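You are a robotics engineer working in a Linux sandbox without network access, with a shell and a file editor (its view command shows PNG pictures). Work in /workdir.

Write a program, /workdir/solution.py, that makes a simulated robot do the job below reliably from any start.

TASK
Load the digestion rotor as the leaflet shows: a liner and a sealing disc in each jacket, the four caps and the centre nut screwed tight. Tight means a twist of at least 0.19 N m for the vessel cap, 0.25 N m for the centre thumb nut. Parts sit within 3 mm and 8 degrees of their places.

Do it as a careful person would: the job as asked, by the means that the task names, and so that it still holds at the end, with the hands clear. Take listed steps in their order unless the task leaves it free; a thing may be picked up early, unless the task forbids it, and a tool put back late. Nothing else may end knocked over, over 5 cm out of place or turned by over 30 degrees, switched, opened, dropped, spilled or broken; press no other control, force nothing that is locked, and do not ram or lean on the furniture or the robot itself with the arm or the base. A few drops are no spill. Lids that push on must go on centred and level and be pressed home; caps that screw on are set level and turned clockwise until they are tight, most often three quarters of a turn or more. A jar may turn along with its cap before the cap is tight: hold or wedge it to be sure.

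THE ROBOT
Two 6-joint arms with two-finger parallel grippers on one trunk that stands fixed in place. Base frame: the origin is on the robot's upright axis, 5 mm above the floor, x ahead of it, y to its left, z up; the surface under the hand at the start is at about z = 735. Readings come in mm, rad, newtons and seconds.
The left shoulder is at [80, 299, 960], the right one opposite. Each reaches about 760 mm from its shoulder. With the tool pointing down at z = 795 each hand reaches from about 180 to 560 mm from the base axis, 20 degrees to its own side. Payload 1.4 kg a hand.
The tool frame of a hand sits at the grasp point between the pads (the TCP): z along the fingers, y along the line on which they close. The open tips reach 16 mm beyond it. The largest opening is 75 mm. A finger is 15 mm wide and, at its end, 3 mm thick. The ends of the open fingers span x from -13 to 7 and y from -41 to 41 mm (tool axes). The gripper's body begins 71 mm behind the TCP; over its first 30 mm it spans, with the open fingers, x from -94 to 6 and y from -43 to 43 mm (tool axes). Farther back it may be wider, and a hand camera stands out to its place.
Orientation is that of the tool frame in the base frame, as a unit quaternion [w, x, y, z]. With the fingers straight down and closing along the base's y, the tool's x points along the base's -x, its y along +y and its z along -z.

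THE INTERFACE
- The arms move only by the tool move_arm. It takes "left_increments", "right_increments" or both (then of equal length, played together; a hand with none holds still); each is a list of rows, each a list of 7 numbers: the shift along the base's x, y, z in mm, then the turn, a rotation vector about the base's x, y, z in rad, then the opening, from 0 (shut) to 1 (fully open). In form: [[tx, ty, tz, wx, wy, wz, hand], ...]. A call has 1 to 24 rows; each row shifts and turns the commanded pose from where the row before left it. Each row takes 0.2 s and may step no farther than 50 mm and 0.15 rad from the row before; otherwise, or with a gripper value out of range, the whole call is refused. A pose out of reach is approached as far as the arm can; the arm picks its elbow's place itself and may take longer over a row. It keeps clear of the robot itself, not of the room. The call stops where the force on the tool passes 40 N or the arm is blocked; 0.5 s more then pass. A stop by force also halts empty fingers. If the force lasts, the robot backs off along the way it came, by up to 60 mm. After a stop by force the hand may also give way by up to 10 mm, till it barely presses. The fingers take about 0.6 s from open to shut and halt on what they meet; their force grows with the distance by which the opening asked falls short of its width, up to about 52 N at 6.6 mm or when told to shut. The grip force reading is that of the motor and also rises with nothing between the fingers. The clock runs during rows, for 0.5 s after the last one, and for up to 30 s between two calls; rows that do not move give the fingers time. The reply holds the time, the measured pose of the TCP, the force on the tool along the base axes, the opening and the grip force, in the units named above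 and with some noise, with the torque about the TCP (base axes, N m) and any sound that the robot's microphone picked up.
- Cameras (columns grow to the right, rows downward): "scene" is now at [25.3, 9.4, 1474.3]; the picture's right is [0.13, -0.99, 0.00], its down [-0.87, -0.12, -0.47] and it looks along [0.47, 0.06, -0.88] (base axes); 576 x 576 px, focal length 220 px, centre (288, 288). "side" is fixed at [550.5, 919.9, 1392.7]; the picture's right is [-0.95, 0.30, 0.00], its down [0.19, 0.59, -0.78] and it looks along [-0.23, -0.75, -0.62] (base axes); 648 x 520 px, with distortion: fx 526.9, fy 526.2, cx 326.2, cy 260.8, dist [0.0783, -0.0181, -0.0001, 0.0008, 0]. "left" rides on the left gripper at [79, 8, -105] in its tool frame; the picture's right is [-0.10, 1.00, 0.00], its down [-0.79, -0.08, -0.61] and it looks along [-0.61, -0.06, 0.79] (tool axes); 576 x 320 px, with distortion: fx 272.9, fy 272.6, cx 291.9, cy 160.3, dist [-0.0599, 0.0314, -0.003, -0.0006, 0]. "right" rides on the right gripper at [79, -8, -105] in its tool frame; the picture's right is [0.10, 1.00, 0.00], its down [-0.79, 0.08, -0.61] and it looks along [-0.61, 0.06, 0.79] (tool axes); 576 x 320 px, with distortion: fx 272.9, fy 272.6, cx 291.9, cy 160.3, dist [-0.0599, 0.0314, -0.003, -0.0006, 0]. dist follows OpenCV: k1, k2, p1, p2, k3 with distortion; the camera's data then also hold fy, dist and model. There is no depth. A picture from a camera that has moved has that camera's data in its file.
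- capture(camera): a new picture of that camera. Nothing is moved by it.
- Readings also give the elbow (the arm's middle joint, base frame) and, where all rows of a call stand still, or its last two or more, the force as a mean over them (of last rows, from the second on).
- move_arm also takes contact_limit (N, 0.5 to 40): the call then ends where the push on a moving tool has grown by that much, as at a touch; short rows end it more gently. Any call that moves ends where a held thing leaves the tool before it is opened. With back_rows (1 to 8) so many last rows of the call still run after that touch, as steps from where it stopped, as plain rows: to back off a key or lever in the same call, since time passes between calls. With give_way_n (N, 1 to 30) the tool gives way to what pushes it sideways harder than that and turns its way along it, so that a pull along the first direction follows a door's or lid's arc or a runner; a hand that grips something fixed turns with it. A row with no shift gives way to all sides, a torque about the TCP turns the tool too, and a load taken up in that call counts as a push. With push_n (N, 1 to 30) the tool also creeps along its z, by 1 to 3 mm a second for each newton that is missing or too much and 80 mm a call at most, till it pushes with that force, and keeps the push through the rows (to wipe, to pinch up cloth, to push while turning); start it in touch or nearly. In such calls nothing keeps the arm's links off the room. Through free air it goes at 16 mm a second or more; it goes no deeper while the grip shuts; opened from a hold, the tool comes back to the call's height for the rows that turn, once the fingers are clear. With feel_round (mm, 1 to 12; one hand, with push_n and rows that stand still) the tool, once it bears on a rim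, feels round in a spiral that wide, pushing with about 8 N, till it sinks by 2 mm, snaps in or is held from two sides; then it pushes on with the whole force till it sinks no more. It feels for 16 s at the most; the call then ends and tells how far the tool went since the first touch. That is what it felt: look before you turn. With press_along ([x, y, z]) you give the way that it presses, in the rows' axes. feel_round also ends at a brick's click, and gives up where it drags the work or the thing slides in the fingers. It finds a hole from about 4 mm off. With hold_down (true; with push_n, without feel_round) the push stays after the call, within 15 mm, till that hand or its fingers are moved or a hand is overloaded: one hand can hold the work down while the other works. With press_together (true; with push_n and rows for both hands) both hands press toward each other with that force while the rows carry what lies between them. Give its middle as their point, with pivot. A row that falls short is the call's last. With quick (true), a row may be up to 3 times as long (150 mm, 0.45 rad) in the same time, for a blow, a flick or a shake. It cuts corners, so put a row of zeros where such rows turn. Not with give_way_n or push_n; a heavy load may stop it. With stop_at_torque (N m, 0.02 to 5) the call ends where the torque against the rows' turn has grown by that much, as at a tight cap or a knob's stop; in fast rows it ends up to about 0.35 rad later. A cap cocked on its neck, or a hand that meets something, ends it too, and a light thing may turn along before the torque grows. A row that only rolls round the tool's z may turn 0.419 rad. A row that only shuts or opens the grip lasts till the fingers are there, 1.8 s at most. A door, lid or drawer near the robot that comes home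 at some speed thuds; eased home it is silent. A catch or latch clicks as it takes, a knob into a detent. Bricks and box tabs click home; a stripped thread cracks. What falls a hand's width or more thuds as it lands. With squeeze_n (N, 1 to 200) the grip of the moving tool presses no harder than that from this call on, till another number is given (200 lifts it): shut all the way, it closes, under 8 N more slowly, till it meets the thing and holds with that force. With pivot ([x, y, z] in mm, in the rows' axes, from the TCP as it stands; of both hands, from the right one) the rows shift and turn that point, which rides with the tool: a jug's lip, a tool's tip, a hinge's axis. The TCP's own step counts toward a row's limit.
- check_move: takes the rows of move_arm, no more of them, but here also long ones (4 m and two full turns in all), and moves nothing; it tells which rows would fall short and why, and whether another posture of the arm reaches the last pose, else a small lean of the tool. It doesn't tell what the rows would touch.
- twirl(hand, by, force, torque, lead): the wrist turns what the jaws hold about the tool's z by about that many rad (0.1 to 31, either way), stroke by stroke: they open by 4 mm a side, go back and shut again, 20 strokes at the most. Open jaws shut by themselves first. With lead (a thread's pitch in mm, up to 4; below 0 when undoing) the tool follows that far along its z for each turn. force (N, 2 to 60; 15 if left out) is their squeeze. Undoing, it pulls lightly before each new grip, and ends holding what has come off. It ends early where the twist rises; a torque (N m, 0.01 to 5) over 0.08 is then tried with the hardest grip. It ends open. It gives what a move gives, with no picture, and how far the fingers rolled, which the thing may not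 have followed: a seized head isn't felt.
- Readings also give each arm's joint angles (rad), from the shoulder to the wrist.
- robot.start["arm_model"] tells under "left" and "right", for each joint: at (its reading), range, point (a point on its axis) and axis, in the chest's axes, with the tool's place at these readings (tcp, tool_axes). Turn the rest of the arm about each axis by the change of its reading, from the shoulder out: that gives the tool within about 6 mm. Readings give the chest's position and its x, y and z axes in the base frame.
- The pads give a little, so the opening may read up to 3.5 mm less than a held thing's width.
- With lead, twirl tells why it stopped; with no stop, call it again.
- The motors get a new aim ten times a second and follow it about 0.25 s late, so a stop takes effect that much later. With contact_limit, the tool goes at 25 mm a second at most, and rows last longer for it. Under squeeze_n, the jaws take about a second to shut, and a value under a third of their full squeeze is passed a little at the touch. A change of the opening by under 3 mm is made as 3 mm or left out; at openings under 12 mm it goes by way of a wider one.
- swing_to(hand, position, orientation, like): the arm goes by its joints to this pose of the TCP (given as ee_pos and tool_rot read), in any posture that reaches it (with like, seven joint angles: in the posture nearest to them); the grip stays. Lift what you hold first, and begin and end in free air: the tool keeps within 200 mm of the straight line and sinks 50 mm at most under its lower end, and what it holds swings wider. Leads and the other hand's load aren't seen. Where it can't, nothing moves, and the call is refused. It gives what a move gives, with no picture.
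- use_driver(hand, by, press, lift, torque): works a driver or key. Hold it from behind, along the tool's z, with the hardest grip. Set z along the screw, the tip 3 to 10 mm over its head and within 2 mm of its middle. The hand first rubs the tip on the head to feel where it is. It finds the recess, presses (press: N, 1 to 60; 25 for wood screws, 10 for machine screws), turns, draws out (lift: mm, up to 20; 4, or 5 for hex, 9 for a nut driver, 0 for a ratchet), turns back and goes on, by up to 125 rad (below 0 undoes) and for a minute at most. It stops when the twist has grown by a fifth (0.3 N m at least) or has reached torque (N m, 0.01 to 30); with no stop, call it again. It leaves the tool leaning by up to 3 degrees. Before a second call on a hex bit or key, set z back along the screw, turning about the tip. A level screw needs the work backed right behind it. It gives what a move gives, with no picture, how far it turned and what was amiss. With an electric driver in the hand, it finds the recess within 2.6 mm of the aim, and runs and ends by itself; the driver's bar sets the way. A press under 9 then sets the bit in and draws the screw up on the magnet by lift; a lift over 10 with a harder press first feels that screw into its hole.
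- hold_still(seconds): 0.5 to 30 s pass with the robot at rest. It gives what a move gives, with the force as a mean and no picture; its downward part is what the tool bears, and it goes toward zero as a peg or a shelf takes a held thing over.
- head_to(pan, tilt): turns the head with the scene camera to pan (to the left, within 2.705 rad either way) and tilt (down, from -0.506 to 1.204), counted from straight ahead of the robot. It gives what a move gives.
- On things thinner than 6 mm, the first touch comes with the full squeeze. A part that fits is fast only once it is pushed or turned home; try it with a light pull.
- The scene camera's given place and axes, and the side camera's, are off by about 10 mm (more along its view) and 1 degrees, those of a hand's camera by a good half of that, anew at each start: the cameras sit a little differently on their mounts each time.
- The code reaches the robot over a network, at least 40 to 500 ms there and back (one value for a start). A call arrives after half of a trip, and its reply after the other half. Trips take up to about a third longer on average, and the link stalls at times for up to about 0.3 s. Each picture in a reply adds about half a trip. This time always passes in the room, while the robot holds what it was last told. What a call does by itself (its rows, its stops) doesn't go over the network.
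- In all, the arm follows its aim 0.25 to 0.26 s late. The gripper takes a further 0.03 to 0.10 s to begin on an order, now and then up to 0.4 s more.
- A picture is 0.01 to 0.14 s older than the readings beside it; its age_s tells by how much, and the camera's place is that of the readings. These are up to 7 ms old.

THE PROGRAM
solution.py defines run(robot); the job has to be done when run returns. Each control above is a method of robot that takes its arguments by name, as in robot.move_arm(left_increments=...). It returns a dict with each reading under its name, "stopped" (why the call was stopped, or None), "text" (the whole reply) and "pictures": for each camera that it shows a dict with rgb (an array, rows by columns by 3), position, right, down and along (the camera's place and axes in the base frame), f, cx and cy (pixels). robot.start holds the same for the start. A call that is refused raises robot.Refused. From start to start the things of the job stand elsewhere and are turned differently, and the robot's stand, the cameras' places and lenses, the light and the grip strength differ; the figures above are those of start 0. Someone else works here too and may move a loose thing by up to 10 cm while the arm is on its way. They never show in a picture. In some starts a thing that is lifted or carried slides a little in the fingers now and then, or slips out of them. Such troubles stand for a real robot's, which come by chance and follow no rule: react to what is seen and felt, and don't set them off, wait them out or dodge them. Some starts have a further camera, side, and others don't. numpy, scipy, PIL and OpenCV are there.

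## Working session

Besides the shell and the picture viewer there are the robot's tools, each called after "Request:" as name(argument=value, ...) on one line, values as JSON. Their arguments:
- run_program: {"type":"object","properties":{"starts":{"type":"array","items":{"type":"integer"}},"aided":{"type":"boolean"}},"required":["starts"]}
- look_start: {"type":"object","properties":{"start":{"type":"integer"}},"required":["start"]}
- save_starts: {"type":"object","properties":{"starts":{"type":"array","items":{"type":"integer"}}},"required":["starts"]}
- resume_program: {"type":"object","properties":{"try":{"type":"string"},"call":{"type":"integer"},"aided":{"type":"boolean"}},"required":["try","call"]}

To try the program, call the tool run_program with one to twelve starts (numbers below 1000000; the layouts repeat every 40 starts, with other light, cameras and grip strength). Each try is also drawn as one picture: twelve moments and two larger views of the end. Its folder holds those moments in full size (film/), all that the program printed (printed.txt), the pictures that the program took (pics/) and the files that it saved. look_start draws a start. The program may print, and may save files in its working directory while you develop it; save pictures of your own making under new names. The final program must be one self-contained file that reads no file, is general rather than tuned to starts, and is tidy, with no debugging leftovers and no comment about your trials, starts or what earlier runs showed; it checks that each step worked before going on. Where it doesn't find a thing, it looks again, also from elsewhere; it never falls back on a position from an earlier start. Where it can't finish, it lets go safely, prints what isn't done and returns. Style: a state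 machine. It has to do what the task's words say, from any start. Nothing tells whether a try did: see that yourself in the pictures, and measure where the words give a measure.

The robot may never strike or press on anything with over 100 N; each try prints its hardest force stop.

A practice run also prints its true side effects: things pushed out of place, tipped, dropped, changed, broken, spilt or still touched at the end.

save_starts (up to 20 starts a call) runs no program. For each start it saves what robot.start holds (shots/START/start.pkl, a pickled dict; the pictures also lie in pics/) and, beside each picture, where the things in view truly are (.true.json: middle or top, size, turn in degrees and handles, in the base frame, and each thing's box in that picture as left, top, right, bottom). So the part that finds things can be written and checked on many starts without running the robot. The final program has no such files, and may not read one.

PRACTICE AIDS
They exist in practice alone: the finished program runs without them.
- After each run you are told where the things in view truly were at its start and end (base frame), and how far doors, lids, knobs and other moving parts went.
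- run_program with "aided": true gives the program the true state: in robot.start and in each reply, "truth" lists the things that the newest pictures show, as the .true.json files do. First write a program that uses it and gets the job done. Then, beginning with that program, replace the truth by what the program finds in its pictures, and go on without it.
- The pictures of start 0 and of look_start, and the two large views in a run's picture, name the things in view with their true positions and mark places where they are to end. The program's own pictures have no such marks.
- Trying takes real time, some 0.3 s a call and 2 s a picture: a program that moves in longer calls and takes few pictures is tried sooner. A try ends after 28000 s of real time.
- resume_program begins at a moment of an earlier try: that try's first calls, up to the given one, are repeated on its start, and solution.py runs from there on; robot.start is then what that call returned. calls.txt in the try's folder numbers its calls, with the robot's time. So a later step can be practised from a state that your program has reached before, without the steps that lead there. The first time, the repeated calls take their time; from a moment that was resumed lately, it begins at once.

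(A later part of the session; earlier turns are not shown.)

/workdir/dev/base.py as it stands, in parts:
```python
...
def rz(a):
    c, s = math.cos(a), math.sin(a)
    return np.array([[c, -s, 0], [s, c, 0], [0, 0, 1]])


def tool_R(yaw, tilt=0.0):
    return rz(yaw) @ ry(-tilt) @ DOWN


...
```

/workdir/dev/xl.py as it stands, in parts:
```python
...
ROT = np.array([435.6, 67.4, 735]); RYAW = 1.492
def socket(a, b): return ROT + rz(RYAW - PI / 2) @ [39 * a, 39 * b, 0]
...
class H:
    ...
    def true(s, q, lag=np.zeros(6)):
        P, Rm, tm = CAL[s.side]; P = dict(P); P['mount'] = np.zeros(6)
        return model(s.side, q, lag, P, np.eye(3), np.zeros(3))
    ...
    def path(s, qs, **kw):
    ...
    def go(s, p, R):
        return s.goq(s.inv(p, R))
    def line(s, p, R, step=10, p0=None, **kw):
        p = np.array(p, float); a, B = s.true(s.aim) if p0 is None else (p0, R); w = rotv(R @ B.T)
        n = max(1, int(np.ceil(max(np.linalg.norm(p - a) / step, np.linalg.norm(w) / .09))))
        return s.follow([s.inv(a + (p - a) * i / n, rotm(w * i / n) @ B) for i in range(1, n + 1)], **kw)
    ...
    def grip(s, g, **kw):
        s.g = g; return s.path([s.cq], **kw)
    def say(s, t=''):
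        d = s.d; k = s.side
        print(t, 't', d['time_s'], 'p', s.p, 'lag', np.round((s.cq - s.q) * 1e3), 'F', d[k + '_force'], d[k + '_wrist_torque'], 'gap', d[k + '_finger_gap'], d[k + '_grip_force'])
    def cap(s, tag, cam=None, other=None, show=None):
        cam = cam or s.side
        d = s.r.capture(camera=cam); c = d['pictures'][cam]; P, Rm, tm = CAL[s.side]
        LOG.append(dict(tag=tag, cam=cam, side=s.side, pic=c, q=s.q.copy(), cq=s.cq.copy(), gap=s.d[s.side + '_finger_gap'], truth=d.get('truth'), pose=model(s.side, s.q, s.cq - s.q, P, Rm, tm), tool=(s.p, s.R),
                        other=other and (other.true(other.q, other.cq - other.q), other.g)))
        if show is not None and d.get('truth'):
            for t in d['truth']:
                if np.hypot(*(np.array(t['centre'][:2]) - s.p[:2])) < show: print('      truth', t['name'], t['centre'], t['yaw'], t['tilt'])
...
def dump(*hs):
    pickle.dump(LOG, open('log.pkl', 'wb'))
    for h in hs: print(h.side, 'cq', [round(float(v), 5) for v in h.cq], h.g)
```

View /workdir/v/a.png

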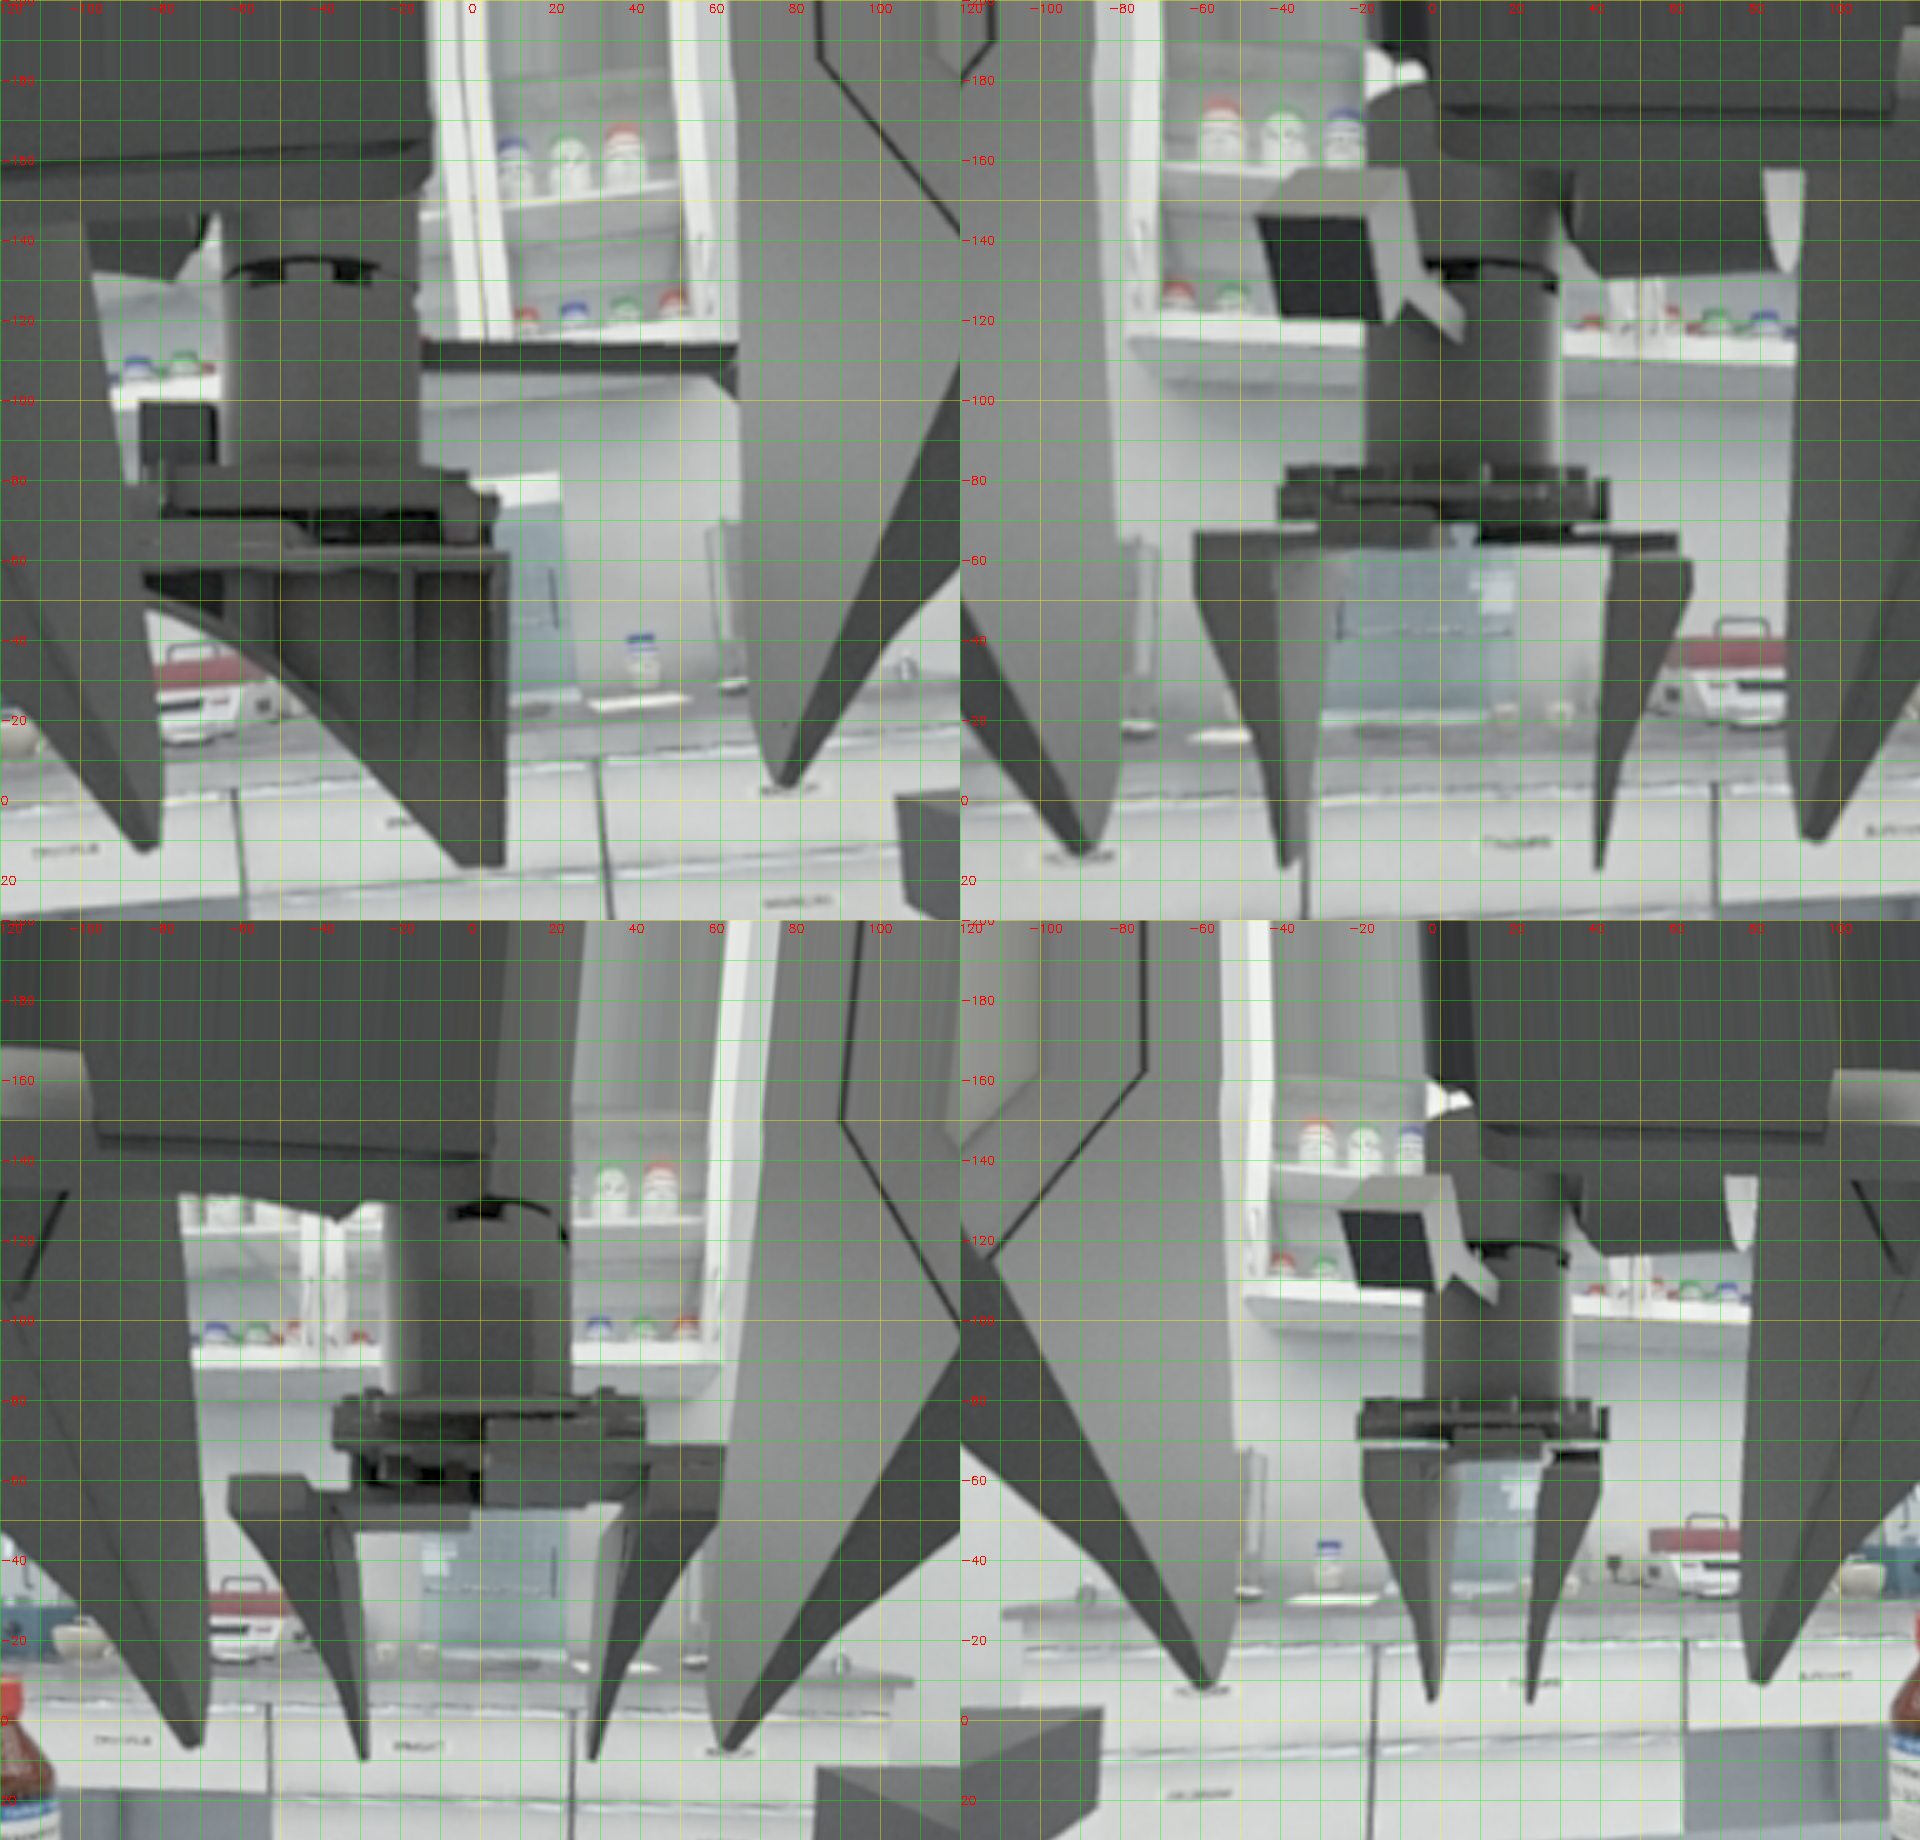

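```bash
cd /workdir/dev; cat h0.py; echo ------; cat e2.py; echo -----; cat cam.py; cat ../runs/007_start0/printed.txt | tail -40; ls ../shots/0 ../shots/0/pics
```

```text
import pickle
np.set_printoptions(precision=3, suppress=True, linewidth=200)
LOG = []
class H:
    def __init__(s, robot, side):
        s.r = robot; s.side = side; s.upd(robot.start); s.cq = s.q.copy(); s.g = 1.0
    def upd(s, d):
        s.d = d; s.p = np.array(d[s.side + '_ee_pos']); s.R = quat2m(d[s.side + '_tool_rot']); s.q = ik(s.side, s.p, s.R)
    def path(s, qs, **kw):
        rows = []; p0, R0 = fk(s.side, s.cq)
        for q in qs:
            p, R = fk(s.side, q); rows.append([float(v) for v in list(p - p0) + list(rotv(R @ R0.T)) + [s.g]]); p0, R0 = p, R
        for i in range(0, len(rows), 24):
            d = s.r.move_arm(**{s.side + '_increments': rows[i:i + 24]}, **kw)
            if d['stopped']: print('STOP', d['text'])
        s.cq = np.array(qs[-1]); s.upd(d)
        return d
    def goq(s, q, extra=1):
        n = 1
        while True:
            qs = [s.cq + (q - s.cq) * (i / n) for i in range(n + 1)]; P = [fk(s.side, x) for x in qs]
            if all(np.linalg.norm(a[0] - b[0]) < 45 and np.linalg.norm(rotv(a[1] @ b[1].T)) < 0.14 for a, b in zip(P, P[1:])): break
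            n += 1
        return s.path(qs[1:] + [q] * extra)
    def go(s, p, R):
        q = ik(s.side, np.array(p, float), R)
        if not ok_q(q): return None
        return s.goq(q)
    def grip(s, g):
        s.g = g; return s.path([s.cq])
    def cap(s, tag, cam=None):
        cam = cam or s.side
        c = s.r.capture(camera=cam)['pictures'][cam]
        LOG.append(dict(tag=tag, cam=cam, side=s.side, pic=c, d={k: v for k, v in s.d.items() if k not in ('pictures', 'truth')}, cq=s.cq.copy()))
def dump():
    pickle.dump(LOG, open('log.pkl', 'wb'))
------

def run(robot):
    L = H(robot, 'left'); R = H(robot, 'right')
    print(L.q, read_q('left', robot.start), R.q, read_q('right', robot.start))
    for h in (L, R):
        for g in (0.8, 0.6, 0.4, 0.2, 0.0, 1.0):
            d = h.grip(g); h.cap('gap'); print(g, d[h.side + '_finger_gap'], d[h.side + '_grip_force'])
    rng = np.random.default_rng(0)
    C = np.array([420, 48, 760.])
    park = {'left': np.array([0.7, 0.0, 1.6, 1.3, 0, 0]), 'right': np.array([-0.7, 0.0, 1.6, 1.3, 0, 0])}
    L.goq(park['left']); R.goq(park['right']); L.cap('scene', 'scene'); L.cap('side', 'side')
    for h in (L, R):
        n = 0
        while n < 26:
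            az = math.atan2(*(C - ARM_BASE[h.side])[1::-1])
            yaw = az + rng.uniform(-1.8, 1.8); tilt = rng.uniform(-0.5, 0.6)
            Rt = tool_R(yaw, tilt) @ rx(rng.uniform(-.25, .25))
            ray = Rt @ np.array([-0.3 + rng.uniform(-.15, .15), rng.uniform(-.25, .25), 0.9]); ray /= np.linalg.norm(ray)
            cam = C - ray * rng.uniform(230, 380); p = cam - Rt @ [79, 0, -105]
            near = np.linalg.norm(p[:2] - C[:2]) < 110
            if p[2] < (950 if near else 880) or cam[2] < 930 or cam[0] < 170: continue
            q = ik(h.side, p, Rt)
            if not ok_q(q): continue
            low = [fk(h.side, h.cq + (q - h.cq) * t)[0] for t in np.linspace(0, 1, 15)]
            if any(x[2] < (945 if np.linalg.norm(x[:2] - C[:2]) < 110 else 870) for x in low): continue
            d = h.goq(q); h.cap('rotor'); n += 1
            print(h.side, p, 'lag', (h.cq - h.q) * 1000, d[h.side + '_force'], d[h.side + '_wrist_torque'])
        h.goq(np.r_[h.cq[0], 0.0, 1.6, 1.3, 0, 0]); h.goq(park[h.side])
    dump()
    h = R
    h.goq(np.array([0.0, 0.6, 1.2, 1.0, 0, 0]))
    for j in range(6):
        st = [0.003, 0.003, 0.004, 0.006, 0.006, 0.006][j]
        out = []
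        for sg in [1] * 7 + [-1] * 7:
            q = h.cq.copy(); q[j] += sg * st; h.path([q]); out.append((h.cq - h.q)[j] * 1000)
        print('joint', j, st, np.round(out, 1))
    print(robot.check_move(right_increments=[[300, 0, 0, 0, 0, 0, 1]])['text'])
    print(robot.check_move(right_increments=[[0, 0, 0, 0, 0, 0, 1]]))
-----
import numpy as np, cv2
def proj(c,P):
    P=np.asarray(P,float); R=np.array([c['right'],c['down'],c['along']]); Q=(P-np.asarray(c['position']))@R.T
    x=Q[...,0]/Q[...,2]; y=Q[...,1]/Q[...,2]
    if 'dist' in c:
        k1,k2,p1,p2,k3=c['dist']; r2=x*x+y*y; s=1+r2*(k1+r2*(k2+r2*k3))
        x,y=x*s+2*p1*x*y+p2*(r2+2*x*x), y*s+p1*(r2+2*y*y)+2*p2*x*y
    return np.stack([c['f']*x+c['cx'], c.get('fy',c['f'])*y+c['cy']],-1)
def ortho(c,z,x0=100,x1=900,y0=-800,y1=800,s=2):
    X,Y=np.meshgrid(np.arange(x1,x0,-s),np.arange(y1,y0,-s),indexing='ij')
    uv=proj(c,np.stack([X,Y,np.full(X.shape,z)],-1)).astype(np.float32)
    return cv2.remap(c['rgb'],uv[...,0]-.5,uv[...,1]-.5,cv2.INTER_CUBIC),X,Y
 t 49.8 p [584.52   0.32 791.76] lag [  3.  17.  -4. -18.  -4.  -4.] F [-9.2, -4.4, 1.6] [-0.01, 0.1, 0.11] gap 75.0 0.1
 t 68.6 p [410.91 337.91 865.05] lag [  3.   9.  15. -13.  -9.  -3.] F [-1.3, -1.0, 1.6] [0.09, -0.02, 0.08] gap 75.0 0.1
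 t 71.3 p [410.57 336.85 795.64] lag [-2.  8. 10. -5.  3. -2.] F [-0.9, 2.0, 2.1] [-0.04, 0.09, -0.04] gap 75.0 0.0
   settle [ 3.22 -5.55  1.55  4.   -7.42 -8.69] -> [ -0.92  -3.09   1.7  -10.08  -0.95  -1.57] [-2.28  0.13 -0.87]
   settle [ -0.92  -3.09   1.7  -10.08  -0.95  -1.57] -> [-1.7  -3.72 -0.12 -3.45  1.62  2.27] [-1.46  0.22 -1.3 ]
   settle [-1.7  -3.72 -0.12 -3.45  1.62  2.27] -> [ 4.75  0.31 -6.7  10.86 -8.64 -6.64] [-0.11 -0.46 -1.11]
   settle [ 4.75  0.31 -6.7  10.86 -8.64 -6.64] -> [-1.3   2.09 -6.88  3.4  -0.18  2.21] [-1.63  0.36 -0.75]
      truth pressure jacket [410.0, 337.0, 775.0] -40.0 0
shut t 77.7 p [408.87 337.39 797.09] lag [  2. -16.  -8.   5.  -7.  -3.] F [-0.7, -0.3, -0.5] [0.08, -0.05, 0.03] gap 36.8 51.6
      truth pressure jacket [410.0, 337.0, 775.0] -40.0 0
up t 80.2 p [407.51 336.64 911.91] lag [ -2. -19. -14.   7.   2.   0.] F [-3.7, -0.9, -3.1] [-0.01, -0.14, -0.04] gap 36.8 51.8
      truth pressure jacket [408.0, 337.0, 889.0] -39.0 1
 t 83.4 p [396.72 110.18 911.94] lag [ -3.  10. -13.   3.  11.   9.] F [-5.1, 3.4, -2.6] [-0.04, -0.01, -0.08] gap 36.8 52.0
 t 85.8 p [398.79 109.22 846.97] lag [ -3.  28.  32. -55.   6.   0.] F [-1.0, 2.3, 10.4] [-0.73, -0.69, -0.09] gap 36.8 51.7
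   settle [  2.32  14.17  24.2  -45.99  -3.65  -6.98] -> [ -1.92  22.45   1.16 -10.67   7.81   7.13] [ 0.09 -0.42  8.06]
   settle [ -1.92  22.45   1.16 -10.67   7.81   7.13] -> [-1.08 21.38 -0.15 -7.37  5.18  5.08] [ 0.32 -0.51  7.44]
   settle [-1.08 21.38 -0.15 -7.37  5.18  5.08] -> [-0.32 20.32 -2.07 -4.8   5.49  2.97] [-0.02 -0.8   6.65]
   settle [-0.32 20.32 -2.07 -4.8   5.49  2.97] -> [ -1.26   9.79  18.67 -32.76   5.09   5.06] [-0.27 -0.07  7.33]
      truth pressure jacket [400.0, 111.0, 826.0] -34.0 0
[399.79 109.35 735.  ]
in t 94.5 p [400.28 108.35 842.45] lag [  -6.  103.   51. -120.   16.   12.] F [-10.6, 8.3, 24.7] [-1.45, -1.37, -0.13] gap 36.8 51.4
      truth pressure jacket [402.0, 110.0, 825.0] -34.0 2
press t 97.3 p [400.45 108.18 837.15] lag [  -5.  129.   47. -133.   15.   13.] F [-13.2, 9.3, 29.6] [-1.55, -1.55, -0.17] gap 36.8 51.9
relax t 99.1 p [400.74 108.12 843.68] lag [ -6.  65.   8. -51.  16.  12.] F [-10.9, 7.4, 11.6] [-0.61, -0.7, -0.2] gap 36.8 51.8
open t 100.3 p [400.48 109.72 843.51] lag [ -9.  65.   8. -54.  15.  14.] F [-9.3, 7.8, 11.5] [-0.84, -0.65, -0.14] gap 52.3 0.1
left cq [-0.52733, 0.3348, 1.76678, 0.68445, 0.08619, 0.33436] 0.7
right cq [0.13418, 0.22761, 1.74883, 0.93506, -0.01871, -0.14217] 1.0
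../shots/0:
pics
start.pkl

../shots/0/pics:
000_left.json
000_left.png
000_left.true.json
000_right.json
000_right.png
000_right.true.json
000_scene.json
000_scene.png
000_scene.true.json
000_side.json
000_side.png
000_side.true.json
```

```bash
cd /workdir/dev; python3 - <<'E'
import json
for c in ('scene','side'):
    t=json.load(open(f'../shots/0/pics/000_{c}.true.json'))
    t=t if isinstance(t,list) else t.get('things',t)
    if c=='scene': print(t[0])
    print([(x['name'][-6:],x['centre'],x['yaw']) for x in t])
E
cat > coll.py <<'E'
from base import *
def grid(*ax):
    return np.stack(np.meshgrid(*ax, indexing='ij'), -1).reshape(-1, len(ax))
def box_points(lo, hi, step):
    P = grid(*[np.linspace(a, b, int(math.ceil((b - a) / step)) + 1) for a, b in zip(lo, hi)])
    return P[((P == lo) | (P == hi)).any(1)]
def finger_points():
    P = []
    for z in np.r_[np.linspace(16, -55, 14), -62, -70]:
        u = min(1, (16 - z) / 71); front, thick = -4 - 90 * u, 3 + 22 * u
        for x in np.linspace(front, 7, int((7 - front) / 6) + 2): P += [(x, 2 * u, z), (x, thick, z)]
        for y in np.arange(2 * u + 5, thick - 1, 5): P += [(front, y, z), (7, y, z)]
    return np.array(P)
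FINGER = finger_points()
BODY = np.vstack([box_points((-94, -43, -85), (6, 43, -66), 8), box_points((-88, -30, -200), (-14, 30, -85), 12), box_points((-14, -12, -116), (75, 12, -107), 9), box_points((72, -22, -132), (103, 22, -100), 11),
                  box_points((-80, -95, -200), (-8, 95, -136), 20)])
def hand_points(gap):
    F = FINGER + [0, gap / 2, 0]
    return np.vstack([F, F * [1, -1, 1], BODY])
def clearance(P, cyl):
    a = np.hypot(P[:, 0, None] - cyl[:, 0], P[:, 1, None] - cyl[:, 1]) - cyl[:, 2]; b = P[:, 2, None] - cyl[:, 3]
    return float(np.where((a > 0) & (b > 0), np.hypot(a, b), np.maximum(a, b)).min())
if __name__ == '__main__':
    print(len(hand_points(1)))
    for name, h, gap, nb in (('jacket', 90, 44, (19, 96)), ('liner', 112, 42, (19, 106)), ('disc', 122, 40, (19, 113)), ('cap', 110, 55, (24.5, 119))):
        print(name, 'phi', *['%4d' % p for p in range(0, 181, 10)])
        for t in np.arange(-0.3, 0.95, 0.15):
            row = []
            for ph in range(0, 181, 10):
                c = rz(math.radians(ph)); cyl = np.array([[*(c @ [55, 0, 0])[:2], 10, 125], [*(c @ [55, 0, 0])[:2], 4.5, 163]] + [[*(c @ v)[:2], *nb] for v in ([55, 55, 0], [55, -55, 0], [110, 0, 0])])
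                row.append(clearance(hand_points(gap) @ tool_R(0, t).T + [0, 0, h], cyl))
            print('  t=%5.2f ' % t, *['%4.0f' % v for v in row])
E
python3 coll.py
```

```text
{'name': 'pressure jacket', 'centre': [410.0, 337.0, 775.0], 'size': [38.0, 40.0, 80.0], 'yaw': -40.0, 'tilt': 0, 'foot_top_z': [735.0, 815.0], 'box': [214, 270, 230, 289]}
[('jacket', [410.0, 337.0, 775.0], -40.0), (' liner', [451.0, 263.0, 771.0], -116.0), ('g disc', [207.0, -15.0, 744.0], 150.0), ('jacket', [598.0, 395.0, 775.0], 15.0), (' liner', [316.0, 394.0, 771.0], -119.0), ('g disc', [370.0, 199.0, 744.0], 57.0), ('jacket', [445.0, 482.0, 775.0], 100.0), (' liner', [371.0, 492.0, 771.0], -125.0), ('g disc', [605.0, 32.0, 744.0], 71.0), ('jacket', [678.0, 99.0, 775.0], -111.0), (' liner', [255.0, 209.0, 771.0], 98.0), ('g disc', [298.0, 8.0, 744.0], -138.0), ('shield', [426.0, -161.0, 747.0], -88.0), ('el cap', [255.0, -85.0, 754.0], -103.0), ('el cap', [465.0, -337.0, 754.0], 78.0), ('el cap', [584.0, -360.0, 754.0], -101.0)]
[('jacket', [410.0, 337.0, 775.0], -40.0), (' liner', [451.0, 263.0, 771.0], -116.0), ('g disc', [207.0, -15.0, 744.0], 150.0), ('jacket', [598.0, 395.0, 775.0], 15.0), (' liner', [316.0, 394.0, 771.0], -119.0), ('g disc', [370.0, 199.0, 744.0], 57.0), ('jacket', [445.0, 482.0, 775.0], 100.0), (' liner', [371.0, 492.0, 771.0], -125.0), ('g disc', [605.0, 32.0, 744.0], 71.0), ('jacket', [678.0, 99.0, 775.0], -111.0), (' liner', [255.0, 209.0, 771.0], 98.0), ('g disc', [298.0, 8.0, 744.0], -138.0), ('shield', [426.0, -161.0, 747.0], -88.0), ('el cap', [255.0, -85.0, 754.0], -103.0), ('el cap', [465.0, -337.0, 754.0], 78.0), ('el cap', [584.0, -360.0, 754.0], -101.0)]
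1982
jacket phi    0   10   20   30   40   50   60   70   80   90  100  110  120  130  140  150  160  170  180
  t=-0.30    -0   -1   -6   -9   -9   -8   -3   -0   -1   -0    9   14   17   19   22   26   29   32   34
  t=-0.15    -0   -1   -6  -10  -10   -7   -4    0    3    4    6   10   16   21   24   26   28   31   35
  t= 0.00    -1   -2   -6   -8   -8   -6   -3    1    3    4    3    6   12   18   25   25   27   30   30
  t= 0.15     2    2   -5   -5  -10   -5   -3    0    3    4    3    0    6   13   20   24   25   26   26
  t= 0.30    11    7    0   -3   -6   -3   -4    0    3    4    3   -0   -4    2    9   14   18   20   20
  t= 0.45    19   10    1   -3   -2   -3   -1    0    3    4    3   -0   -4   -3   -2    1    5    8    9
  t= 0.60    24   16    9    5    0   -3   -0    2    3    4    3   -0   -4   -3   -4   -3   -3   -2   -0
  t= 0.75    28   26   21   17   12    5    3    5    5    4    3    0   -4   -8   -4   -3   -4   -2   -0
  t= 0.90    29   27   27   23   17   12    9    7    8    6    4    0   -4   -9   -8   -6   -3   -2   -1
liner phi    0   10   20   30   40   50   60   70   80   90  100  110  120  130  140  150  160  170  180
  t=-0.30     0    0   -6   -9   -9   -3   -2    2    5    9   13   15   18   20   23   26   30   33   34
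  t=-0.15     7    3   -3   -4   -6   -3   -1    2    5    6   10   14   17   21   25   28   31   33   36
  t= 0.00    14    6   -1   -2   -3   -3   -1    3    5    6    6    9   15   20   25   30   31   33   36
  t= 0.15    18    8   -0   -3   -4   -2    1    4    5    7    5    3    8   16   23   28   30   32   36
  t= 0.30    18    8    0   -4   -3   -1    2    5    6    6    5    2    0    8   14   19   23   27   28
  t= 0.45    21   13    6    2   -0    0    4    6    8    7    6    1   -1    1    5   10   14   17   18
  t= 0.60    27   21   15   11    7    3    6    8    9    8    6    2   -3   -3   -2    1    4    7    8
  t= 0.75    31   29   24   20   14    9    8   10   11   10    7    3   -2   -4   -2   -4   -2   -2   -0
  t= 0.90    32   30   27   23   18   15   13   12   13   11    8    4   -1   -4   -2   -4   -3   -2   -1
disc phi    0   10   20   30   40   50   60   70   80   90  100  110  120  130  140  150  160  170  180
  t=-0.30    10    3   -2   -3   -4   -3    2    6    8   11   16   17   19   21   23   26   30   33   35
  t=-0.15    14    7   -2   -3   -3   -2    2    6    8   10   12   16   18   22   25   29   32   34   37
  t= 0.00    17    7   -2   -2   -3   -1    3    7    9    9    9   11   17   21   26   31   32   34   37
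  t= 0.15    17    7   -1   -3   -4    0    4    8    9   10    9    7   11   17   24   30   32   34   37
  t= 0.30    18    9    3   -0   -3    2    5    9   10   10    8    6    5   10   17   22   26   31   33
  t= 0.45    23   16   10    6    2    3    7   10   11   11    9    6    1    3    9   14   18   22   23
  t= 0.60    28   23   18   14   10    7    9   11   12   12    9    6    0   -3    1    6    9   13   13
  t= 0.75    32   30   25   21   16   12   11   13   14   13   10    6    1   -4   -3   -0    1    3    4
  t= 0.90    32   31   27   23   19   17   15   15   16   14   11    7    2   -4   -3   -4   -1   -2   -1
cap phi    0   10   20   30   40   50   60   70   80   90  100  110  120  130  140  150  160  170  180
  t=-0.30    -6   -6   -3   -9   -7   -8   -4   -4   -6   -6   -2    5   10   14   15   16   19   22   25
  t=-0.15    -2    0    0   -5   -7   -7   -4   -3   -0   -2    1    6   11   14   14   15   18   22   27
  t= 0.00     2    3    2   -3   -4   -4   -4   -2   -1   -0   -0    6   12   14   14   14   16   21   26
  t= 0.15     6    6    6   -3   -3   -3   -4   -1   -1    0   -1    0    8   15   14   13   15   19   24
  t= 0.30     9    9    6   -3   -2   -2   -3   -1    1   -0   -1   -2    0    7   13   12   13   16   22
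  t= 0.45    14   12    9    2   -2   -2   -1   -0    2    1   -0   -3   -3   -0    4   10   11   14   17
  t= 0.60    16   14   14   10    6    0    0    2    2    2    1   -4   -4   -2   -3    1    4    5    6
  t= 0.75    19   16   16   16   14    8    2    3    4    3    1   -2   -4   -2   -4   -3   -2   -2   -0
  t= 0.90    21   18   16   17   16   12    8    4    4    5    2   -1   -4   -2   -3   -3   -3   -3   -5
```

```bash
cd /workdir; cat >> dev/xl.py <<'E'
from coll import hand_points, clearance
def post_clear(p, R, gap):
    return clearance(hand_points(gap) @ R.T + p, np.array([[ROT[0], ROT[1], 10, 860], [ROT[0], ROT[1], 4.5, 898]]))
def up(z): return np.array([0, 0, z], float)
E
cat > solution.py <<'E'
import sys; sys.path.insert(0, '/workdir/dev')
from xl import *
def pick(L, J, T, h, op=0.85, **kw):
    L.g = op
    L.go(J + up(190), T); L.line(J + up(h + 40), T, 25)
    L.line(J + up(h), T); L.say(); L.cap('at', show=30)
    L.grip(0.0, **kw); L.say('shut')
    L.line(J + up(230), T, 25); L.say('up'); L.cap('up', show=30)
def put(L, S, T, h0, h1, op, press=10):
    print('clear', post_clear(S + up(h1), T, op * 75))
    L.go(S + up(230), T)
    L.line(S + up(h0 + 25), T, 25); L.line(S + up(h0 + 5), T, 5); L.say('over'); L.cap('over', show=30); print(S)
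    L.line(S + up(h1), T, 3); L.say('in'); L.cap('in', show=30)
    L.line(S + up(h1 - press), T, 3); L.say('press'); L.cap('press', show=30)
    L.line(S + up(h1), T, 5); L.say('relax')
    L.grip(op); L.say('open'); L.cap('open', show=30)
    L.line(S + up(230), T, 20); L.cap('after', show=30)
def run(robot):
    L = H(robot, 'left'); R = H(robot, 'right')
    try:
        R.go([400, -250, 960], tool_R(0, 0.2))
        S = socket(-1, 1); y0 = math.atan2(*(ROT - S)[1::-1]); t = 0.55
        dy = (RYAW - np.radians(-40) + PI / 6) % (PI / 3) - PI / 6
        T = tool_R(y0, t)
        pick(L, np.array([410, 337, 735.]), tool_R(y0 - dy + PI / 3, t), 70)
        put(L, S, T, 102, 86, 0.62)
        pick(L, np.array([451, 263, 735.]), tool_R(0, t), 74, 0.7)
        put(L, S, T, 170, 108, 0.58)
        pick(L, np.array([370, 199, 735.]), tool_R(-0.3, t), 24, 0.7)
        put(L, S, T, 130, 119, 0.58)
        T = tool_R(y0, 0.4)
        L.g = 0.6
        L.go(ROT + up(230), T); L.line(ROT + up(112), T, 15); L.cap('post'); L.grip(0.0); L.say('post')
        for a in (0.1, 0.2, 0.3):
            L.line(ROT + up(112), rz(a) @ T); L.say('turn')
        L.cap('turned', show=70)
        L.line(ROT + up(112), T); L.say('back')
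        for a in (15, 30, 50):
            L.line(ROT + [0, a, 112], T, 5); L.say('pull')
        L.cap('pulled', show=70)
    finally:
        dump(L, R)
E
```

```text
(no output)
```

Request:
run_program(starts=[0], aided=true)

```text
start 0: the program ran to its end; ended at 104 s after 74 calls; force stops 0; side effects: mw base is still touched; picture: runs/008_start0/film.png
truly, at the start (base frame, mm): pressure jacket middle [410.0, 337.0, 775.0], turned -40.0 degrees; sample liner middle [451.0, 263.0, 771.0], turned -116.0 degrees; sealing disc middle [207.0, -15.0, 744.0], turned 150.0 degrees; pressure jacket middle [598.0, 395.0, 775.0], turned 15.0 degrees; sample liner middle [316.0, 394.0, 771.0], turned -119.0 degrees; sealing disc middle [370.0, 199.0, 744.0], turned 57.0 degrees; pressure jacket middle [445.0, 482.0, 775.0], turned 100.0 degrees; sample liner middle [371.0, 492.0, 771.0], turned -125.0 degrees; sealing disc middle [605.0, 32.0, 744.0], turned 71.0 degrees; pressure jacket middle [678.0, 99.0, 775.0], turned -111.0 degrees; sample liner middle [255.0, 209.0, 771.0], turned 98.0 degrees; sealing disc middle [298.0, 8.0, 744.0], turned -138.0 degrees; rotor shield middle [426.0, -161.0, 747.0], turned -88.0 degrees; vessel cap middle [255.0, -85.0, 754.0], turned -103.0 degrees; vessel cap middle [465.0, -337.0, 754.0], turned 78.0 degrees; vessel cap middle [584.0, -360.0, 754.0], turned -101.0 degrees
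truly, at the end (base frame, mm): pressure jacket middle [401.0, 124.0, 792.0], turned -101.0 degrees; sample liner middle [401.0, 125.0, 806.0], turned -173.0 degrees; sealing disc middle [207.0, -15.0, 744.0], turned 150.0 degrees; pressure jacket middle [598.0, 395.0, 775.0], turned 15.0 degrees; sample liner middle [316.0, 394.0, 771.0], turned -119.0 degrees; sealing disc middle [401.0, 127.0, 842.0], turned 17.0 degrees; pressure jacket middle [445.0, 482.0, 775.0], turned 100.0 degrees; sample liner middle [371.0, 492.0, 771.0], turned -125.0 degrees; sealing disc middle [605.0, 32.0, 744.0], turned 71.0 degrees; pressure jacket middle [678.0, 99.0, 775.0], turned -111.0 degrees; sample liner middle [255.0, 209.0, 771.0], turned 98.0 degrees; sealing disc middle [298.0, 8.0, 744.0], turned -138.0 degrees; rotor shield middle [426.0, -161.0, 747.0], turned -88.0 degrees; vessel cap middle [255.0, -85.0, 754.0], turned -103.0 degrees; vessel cap middle [465.0, -337.0, 754.0], turned 78.0 degrees; vessel cap middle [584.0, -360.0, 754.0], turned -101.0 degrees
1.0, 109.0, 791.0] -95.0 1
      truth sample liner [401.0, 109.0, 805.0] -166.0 1
      truth sealing disc [401.0, 108.0, 844.0] 25.0 1
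press t 81.6 p [404.34 104.37 856.65] lag [ -1.  37.  24. -16.  12. -15.] F [-1.6, 0.8, 9.6] [0.13, 0.22, 0.04] gap 31.7 52.3
      truth pressure jacket [403.0, 108.0, 793.0] -95.0 6
      truth sample liner [404.0, 107.0, 806.0] -167.0 6
      truth sealing disc [406.0, 104.0, 845.0] 25.0 2
relax t 83.5 p [401.89 108.29 858.28] lag [ 4. -7. -1.  6. 12. -9.] F [2.8, -2.1, -2.0] [-0.09, 0.05, -0.01] gap 31.7 52.2
open t 84.7 p [401.93 108.36 858.13] lag [ 3. -8. -1.  6. 13. -6.] F [-0.1, -0.6, -1.2] [-0.09, -0.01, -0.03] gap 43.7 0.1
      truth pressure jacket [400.0, 110.0, 791.0] -94.0 0
      truth sample liner [400.0, 110.0, 805.0] -166.0 0
      truth sealing disc [399.0, 111.0, 841.0] 24.0 0
      truth pressure jacket [400.0, 110.0, 791.0] -94.0 0
      truth sample liner [400.0, 110.0, 805.0] -166.0 0
      truth sealing disc [399.0, 111.0, 841.0] 24.0 0
post t 93.2 p [435.    65.26 848.22] lag [  0.  15.  11. -11. -11.   8.] F [1.1, 0.6, 2.3] [0.08, 0.2, -0.17] gap 19.7 52.0
turn t 94.4 p [435.46  65.6  849.13] lag [ -3. -10.  11. -11.  19.  26.] F [4.7, -0.3, 1.9] [-0.02, 0.44, -0.38] gap 19.7 51.8
turn t 95.6 p [435.92  65.44 849.36] lag [ -2. -12.  14. -13.  18.  29.] F [6.4, -2.4, 0.9] [-0.01, 0.21, -0.37] gap 19.5 52.0
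turn t 96.8 p [436.37  65.25 848.5 ] lag [ -5.  13.  15. -11.  31.  57.] F [2.8, 2.6, 3.3] [-0.25, 0.42, -0.65] gap 19.5 52.2
      truth pressure jacket [399.0, 110.0, 791.0] -94.0 0
      truth sample liner [399.0, 110.0, 805.0] -166.0 0
      truth sealing disc [399.0, 111.0, 841.0] 24.0 0
back t 98.9 p [436.66  66.4  848.27] lag [  6.  16.  -8.  17. -25. -67.] F [-5.0, 1.4, 0.0] [-0.1, -0.02, 0.62] gap 19.7 52.4
pull t 100.3 p [436.63  68.79 849.03] lag [ 26. -16.  12.  22.  -6. -47.] F [1.3, -6.5, 1.4] [0.4, -0.24, 0.47] gap 19.7 52.1
pull t 101.7 p [434.82  75.01 850.05] lag [ 36. -21.  23.  19.  28. -24.] F [3.0, -7.5, -0.9] [0.38, -0.2, 0.18] gap 19.7 52.5
pull t 103.3 p [434.79  83.27 852.35] lag [ 46. -19.  20.  44.  71. -29.] F [5.1, -11.3, -2.8] [0.21, -0.32, 0.1] gap 19.7 52.0
      truth pressure jacket [401.0, 124.0, 792.0] -101.0 4
      truth sample liner [401.0, 125.0, 806.0] -173.0 4
      truth sealing disc [401.0, 127.0, 842.0] 17.0 4
left cq [-0.42615, 0.41621, 1.84383, 0.44065, -0.19134, -0.38677] 0.0
right cq [0.13387, 0.21453, 1.64521, 1.03367, 0.00135, -0.12786] 1.0
```

```bash
cd /workdir; head -70 runs/008_start0/printed.txt; ls runs/008_start0/pics/*.png | tail -4
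```

```text
 t 7.6 p [408.86 335.93 804.71] lag [ -3.  15.   6. -12.  -9.   5.] F [0.3, 0.4, 1.5] [0.05, 0.07, 0.01] gap 64.0 0.2
      truth pressure jacket [410.0, 337.0, 775.0] -40.0 0
shut t 9.8 p [408.6  335.75 803.65] lag [ -3.  12.   7. -12.  -9.   3.] F [-1.3, 0.1, 2.8] [0.02, 0.02, -0.01] gap 36.1 52.1
up t 12.0 p [404.85 337.91 962.53] lag [  1. -12. -13.  -7.   9.  -5.] F [0.2, -1.9, -5.0] [-0.05, -0.15, 0.01] gap 36.1 51.6
      truth pressure jacket [406.0, 338.0, 932.0] -40.0 1
clear 22.456832396025003
over t 18.9 p [396.08 110.73 837.86] lag [ -5.   6.   6. -20.  -6.  -4.] F [-0.4, 0.5, 1.0] [0.05, 0.07, 0.02] gap 36.1 51.7
      truth pressure jacket [397.0, 111.0, 809.0] -95.0 1
[399.79 109.35 735.  ]
in t 21.6 p [398.49 110.44 819.75] lag [ -5.  13.   5. -11.   7.   4.] F [1.2, 0.3, 2.7] [0.01, 0.08, -0.06] gap 36.1 51.6
      truth pressure jacket [400.0, 110.0, 791.0] -94.0 0
press t 23.6 p [398.45 108.78 818.92] lag [ -3.  36.  19. -45.  -8.  -6.] F [-1.5, 1.3, 9.2] [0.24, 0.34, -0.01] gap 36.1 52.2
      truth pressure jacket [400.0, 109.0, 791.0] -95.0 0
relax t 25.5 p [399.59 111.46 820.67] lag [  1. -14.  -7.   3.   8.   5.] F [3.5, -3.4, -4.2] [0.01, 0.02, -0.01] gap 36.1 52.6
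open t 26.7 p [399.5  111.54 820.57] lag [  1. -14.  -8.   3.   8.   5.] F [0.1, -0.6, -1.9] [0.0, -0.01, -0.02] gap 46.2 0.1
      truth pressure jacket [400.0, 110.0, 791.0] -94.0 0
      truth pressure jacket [400.0, 110.0, 791.0] -94.0 0
 t 36.3 p [450.13 264.18 809.33] lag [  3.  15.  12. -20.   8.   8.] F [-3.4, -1.7, 3.3] [-0.02, 0.09, -0.03] gap 52.3 0.1
      truth sample liner [451.0, 263.0, 771.0] -116.0 0
shut t 38.5 p [450.2  263.71 809.29] lag [  4.  15.  11. -19.   8.   4.] F [-0.4, 0.3, 2.5] [0.0, 0.05, -0.05] gap 33.0 51.7
up t 40.7 p [449.15 263.62 961.92] lag [  2. -16. -14.   7.  -5.  -5.] F [0.0, -0.7, -3.4] [0.0, -0.11, 0.06] gap 33.0 52.3
      truth sample liner [450.0, 263.0, 922.0] -116.0 1
clear 24.89680888313594
over t 46.8 p [398.54 111.1  908.1 ] lag [  2.   9.  10. -20.  -7.  -2.] F [-0.4, -0.1, 1.7] [0.09, 0.07, 0.05] gap 33.0 52.0
      truth pressure jacket [400.0, 110.0, 791.0] -94.0 0
      truth sample liner [399.0, 110.0, 869.0] -166.0 0
[399.79 109.35 735.  ]
in t 52.7 p [399.41 108.33 846.55] lag [ -2.  19.  19. -28.   7.  -1.] F [-0.7, 1.4, 5.9] [0.01, 0.14, -0.08] gap 33.0 51.7
      truth pressure jacket [400.0, 109.0, 791.0] -94.0 0
      truth sample liner [400.0, 109.0, 809.0] -165.0 0
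press t 54.8 p [400.56 110.01 845.66] lag [  0.  41.  33. -62.  -6.  -9.] F [-1.8, 1.2, 14.1] [0.37, 0.41, 0.07] gap 33.0 51.8
      truth pressure jacket [400.0, 109.0, 791.0] -94.0 0
      truth sample liner [400.0, 109.0, 808.0] -165.0 0
relax t 56.6 p [399.59 108.37 847.46] lag [-4. -5.  2. -9. 12. -9.] F [0.1, -0.1, 1.6] [0.04, 0.12, 0.02] gap 33.0 52.1
open t 57.9 p [401.28 107.91 848.19] lag [-2. -5.  3. -4.  7. -6.] F [0.8, 1.2, -0.6] [-0.06, 0.04, -0.06] gap 43.9 0.1
      truth pressure jacket [400.0, 109.0, 791.0] -95.0 0
      truth sample liner [400.0, 109.0, 805.0] -166.0 0
      truth pressure jacket [400.0, 109.0, 791.0] -95.0 0
      truth sample liner [400.0, 109.0, 805.0] -166.0 0
 t 66.8 p [368.37 199.82 757.23] lag [  6.  10.   5.  -7. -13.  -8.] F [-0.1, -0.7, 2.4] [0.01, 0.05, 0.05] gap 52.9 0.1
      truth sealing disc [370.0, 199.0, 744.0] 57.0 0
shut t 68.7 p [368.01 199.33 756.97] lag [  8.   9.   4.  -6. -13.  -8.] F [1.1, -0.1, 2.8] [0.05, 0.09, 0.01] gap 31.7 51.9
up t 71.3 p [368.63 201.23 965.84] lag [-1. -8. -9.  2. -7.  1.] F [3.3, -2.0, -1.2] [0.04, -0.07, 0.08] gap 31.7 52.3
      truth sealing disc [370.0, 201.0, 951.0] 57.0 0
clear 27.34025832785984
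over t 77.1 p [400.92 108.28 869.2 ] lag [  7.   6.  16. -12. -12.  -6.] F [-1.2, -0.7, 1.9] [0.1, 0.07, 0.05] gap 31.7 51.6
      truth pressure jacket [400.0, 109.0, 791.0] -95.0 0
      truth sample liner [400.0, 109.0, 805.0] -166.0 0
      truth sealing disc [401.0, 107.0, 856.0] 24.0 0
[399.79 109.35 735.  ]
in t 79.5 p [400.58 109.07 856.75] lag [  4.  18.  15. -18.  -8.  -8.] F [0.0, 0.1, 5.7] [0.11, 0.14, 0.05] gap 31.7 52.0
      truth pressure jacket [401.0, 109.0, 791.0] -95.0 1
      truth sample liner [401.0, 109.0, 805.0] -166.0 1
      truth sealing disc [401.0, 108.0, 844.0] 25.0 1
press t 81.6 p [404.34 104.37 856.65] lag [ -1.  37.  24. -16.  12. -15.] F [-1.6, 0.8, 9.6] [0.13, 0.22, 0.04] gap 31.7 52.3
      truth pressure jacket [403.0, 108.0, 793.0] -95.0 6
      truth sample liner [404.0, 107.0, 806.0] -167.0 6
      truth sealing disc [406.0, 104.0, 845.0] 25.0 2
relax t 83.5 p [401.89 108.29 858.28] lag [ 4. -7. -1.  6. 12. -9.] F [2.8, -2.1, -2.0] [-0.09, 0.05, -0.01] gap 31.7 52.2
open t 84.7 p [401.93 108.36 858.13] lag [ 3. -8. -1.  6. 13. -6.] F [-0.1, -0.6, -1.2] [-0.09, -0.01, -0.03] gap 43.7 0.1
      truth pressure jacket [400.0, 110.0, 791.0] -94.0 0
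      truth sample liner [400.0, 110.0, 805.0] -166.0 0
      truth sealing disc [399.0, 111.0, 841.0] 24.0 0
      truth pressure jacket [400.0, 110.0, 791.0] -94.0 0
      truth sample liner [400.0, 110.0, 805.0] -166.0 0
      truth sealing disc [399.0, 111.0, 841.0] 24.0 0
post t 93.2 p [435.    65.26 848.22] lag [  0.  15.  11. -11. -11.   8.] F [1.1, 0.6, 2.3] [0.08, 0.2, -0.17] gap 19.7 52.0
turn t 94.4 p [435.46  65.6  849.13] lag [ -3. -10.  11. -11.  19.  26.] F [4.7, -0.3, 1.9] [-0.02, 0.44, -0.38] gap 19.7 51.8
turn t 95.6 p [435.92  65.44 849.36] lag [ -2. -12.  14. -13.  18.  29.] F [6.4, -2.4, 0.9] [-0.01, 0.21, -0.37] gap 19.5 52.0
turn t 96.8 p [436.37  65.25 848.5 ] lag [ -5.  13.  15. -11.  31.  57.] F [2.8, 2.6, 3.3] [-0.25, 0.42, -0.65] gap 19.5 52.2
runs/008_start0/pics/075_left.png
runs/008_start0/pics/079_left.png
runs/008_start0/pics/085_left.png
runs/008_start0/pics/091_left.png
```

```bash
cd /workdir; sed -n 68,80p runs/008_start0/calls.txt | cut -c1-150; python3 - <<'E'
import pickle,numpy as np
L=pickle.load(open('runs/008_start0/log.pkl','rb'))
print([round(float(v),5) for v in [l for l in L if l['tag']=='after'][-1]['cq']])
E
```

```text
68 96.8 s move_arm
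69 97.1 s capture
70 98.9 s move_arm
71 100.3 s move_arm
72 101.7 s move_arm
73 103.3 s move_arm
74 103.7 s capture
[-0.46038, 0.08053, 1.81457, 0.6593, -0.21091, -0.32859]
```

```bash
cd /workdir; sed -n 56,66p runs/008_start0/calls.txt | cut -c1-150; python3 - <<'E'
s=open('solution.py').read()
open('dev/xl.py','a').write(s[s.index('def pick'):s.index('def run')])
E
cat > solution.py <<'E'
import sys; sys.path.insert(0, '/workdir/dev')
from xl import *
def yaw_of(R): return math.atan2(-R[0, 1], R[1, 1])
def run(robot):
    L = H(robot, 'left', [-0.46038, 0.08053, 1.81457, 0.6593, -0.21091, -0.32859], 0.58); R = H(robot, 'right', [0.13387, 0.21453, 1.64521, 1.03367, 0.00135, -0.12786])
    try:
        L.go([380, 330, 940], tool_R(-1.4, 0.3))
        S = socket(-1, 1); t = 0.55; h = 125
        pick(R, np.array([465, -337, 735.]), tool_R(0, t), 43, 0.95)
        T = tool_R(0.7, t)
        print([round(post_clear(S + up(h), tool_R(y, t), 55), 1) for y in np.arange(0.7, -0.6, -0.1)])
        R.go(S + up(230), T); R.line(S + up(175), T, 25); R.line(S + up(165), T, 5); R.say('over'); R.cap('over', show=30)
        for z in (150, 140, 132, 126):
            R.line(S + up(z), T, 3); R.say('in'); R.cap('in', show=30); L.cap('other')
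        for k in range(9):
            for y in (0.3, -0.1, -0.4):
                R.line(S + up(h - k * 0.5), tool_R(y, t)); R.say('turn %.3f' % (y - yaw_of(R.R)))
                if y - yaw_of(R.R) < -0.03: break
            d = robot.capture(camera='right'); print([(x['centre'], x['yaw'], x['tilt']) for x in d['truth'] if np.hypot(*(x['centre'][:2] - S[:2])) < 30])
            if y - yaw_of(R.R) < -0.03: break
            R.grip(0.74); R.line(S + up(h + 2 - k * .5), T); R.grip(0.0)
        L.cap('other')
    finally:
        dump(L, R)
E
```

```text
56 81.9 s capture
57 83.5 s move_arm
58 84.7 s move_arm
59 85.0 s capture
60 87.2 s move_arm
61 87.5 s capture
62 89.1 s move_arm
63 91.5 s move_arm
64 91.8 s capture
65 93.2 s move_arm
66 94.4 s move_arm
```

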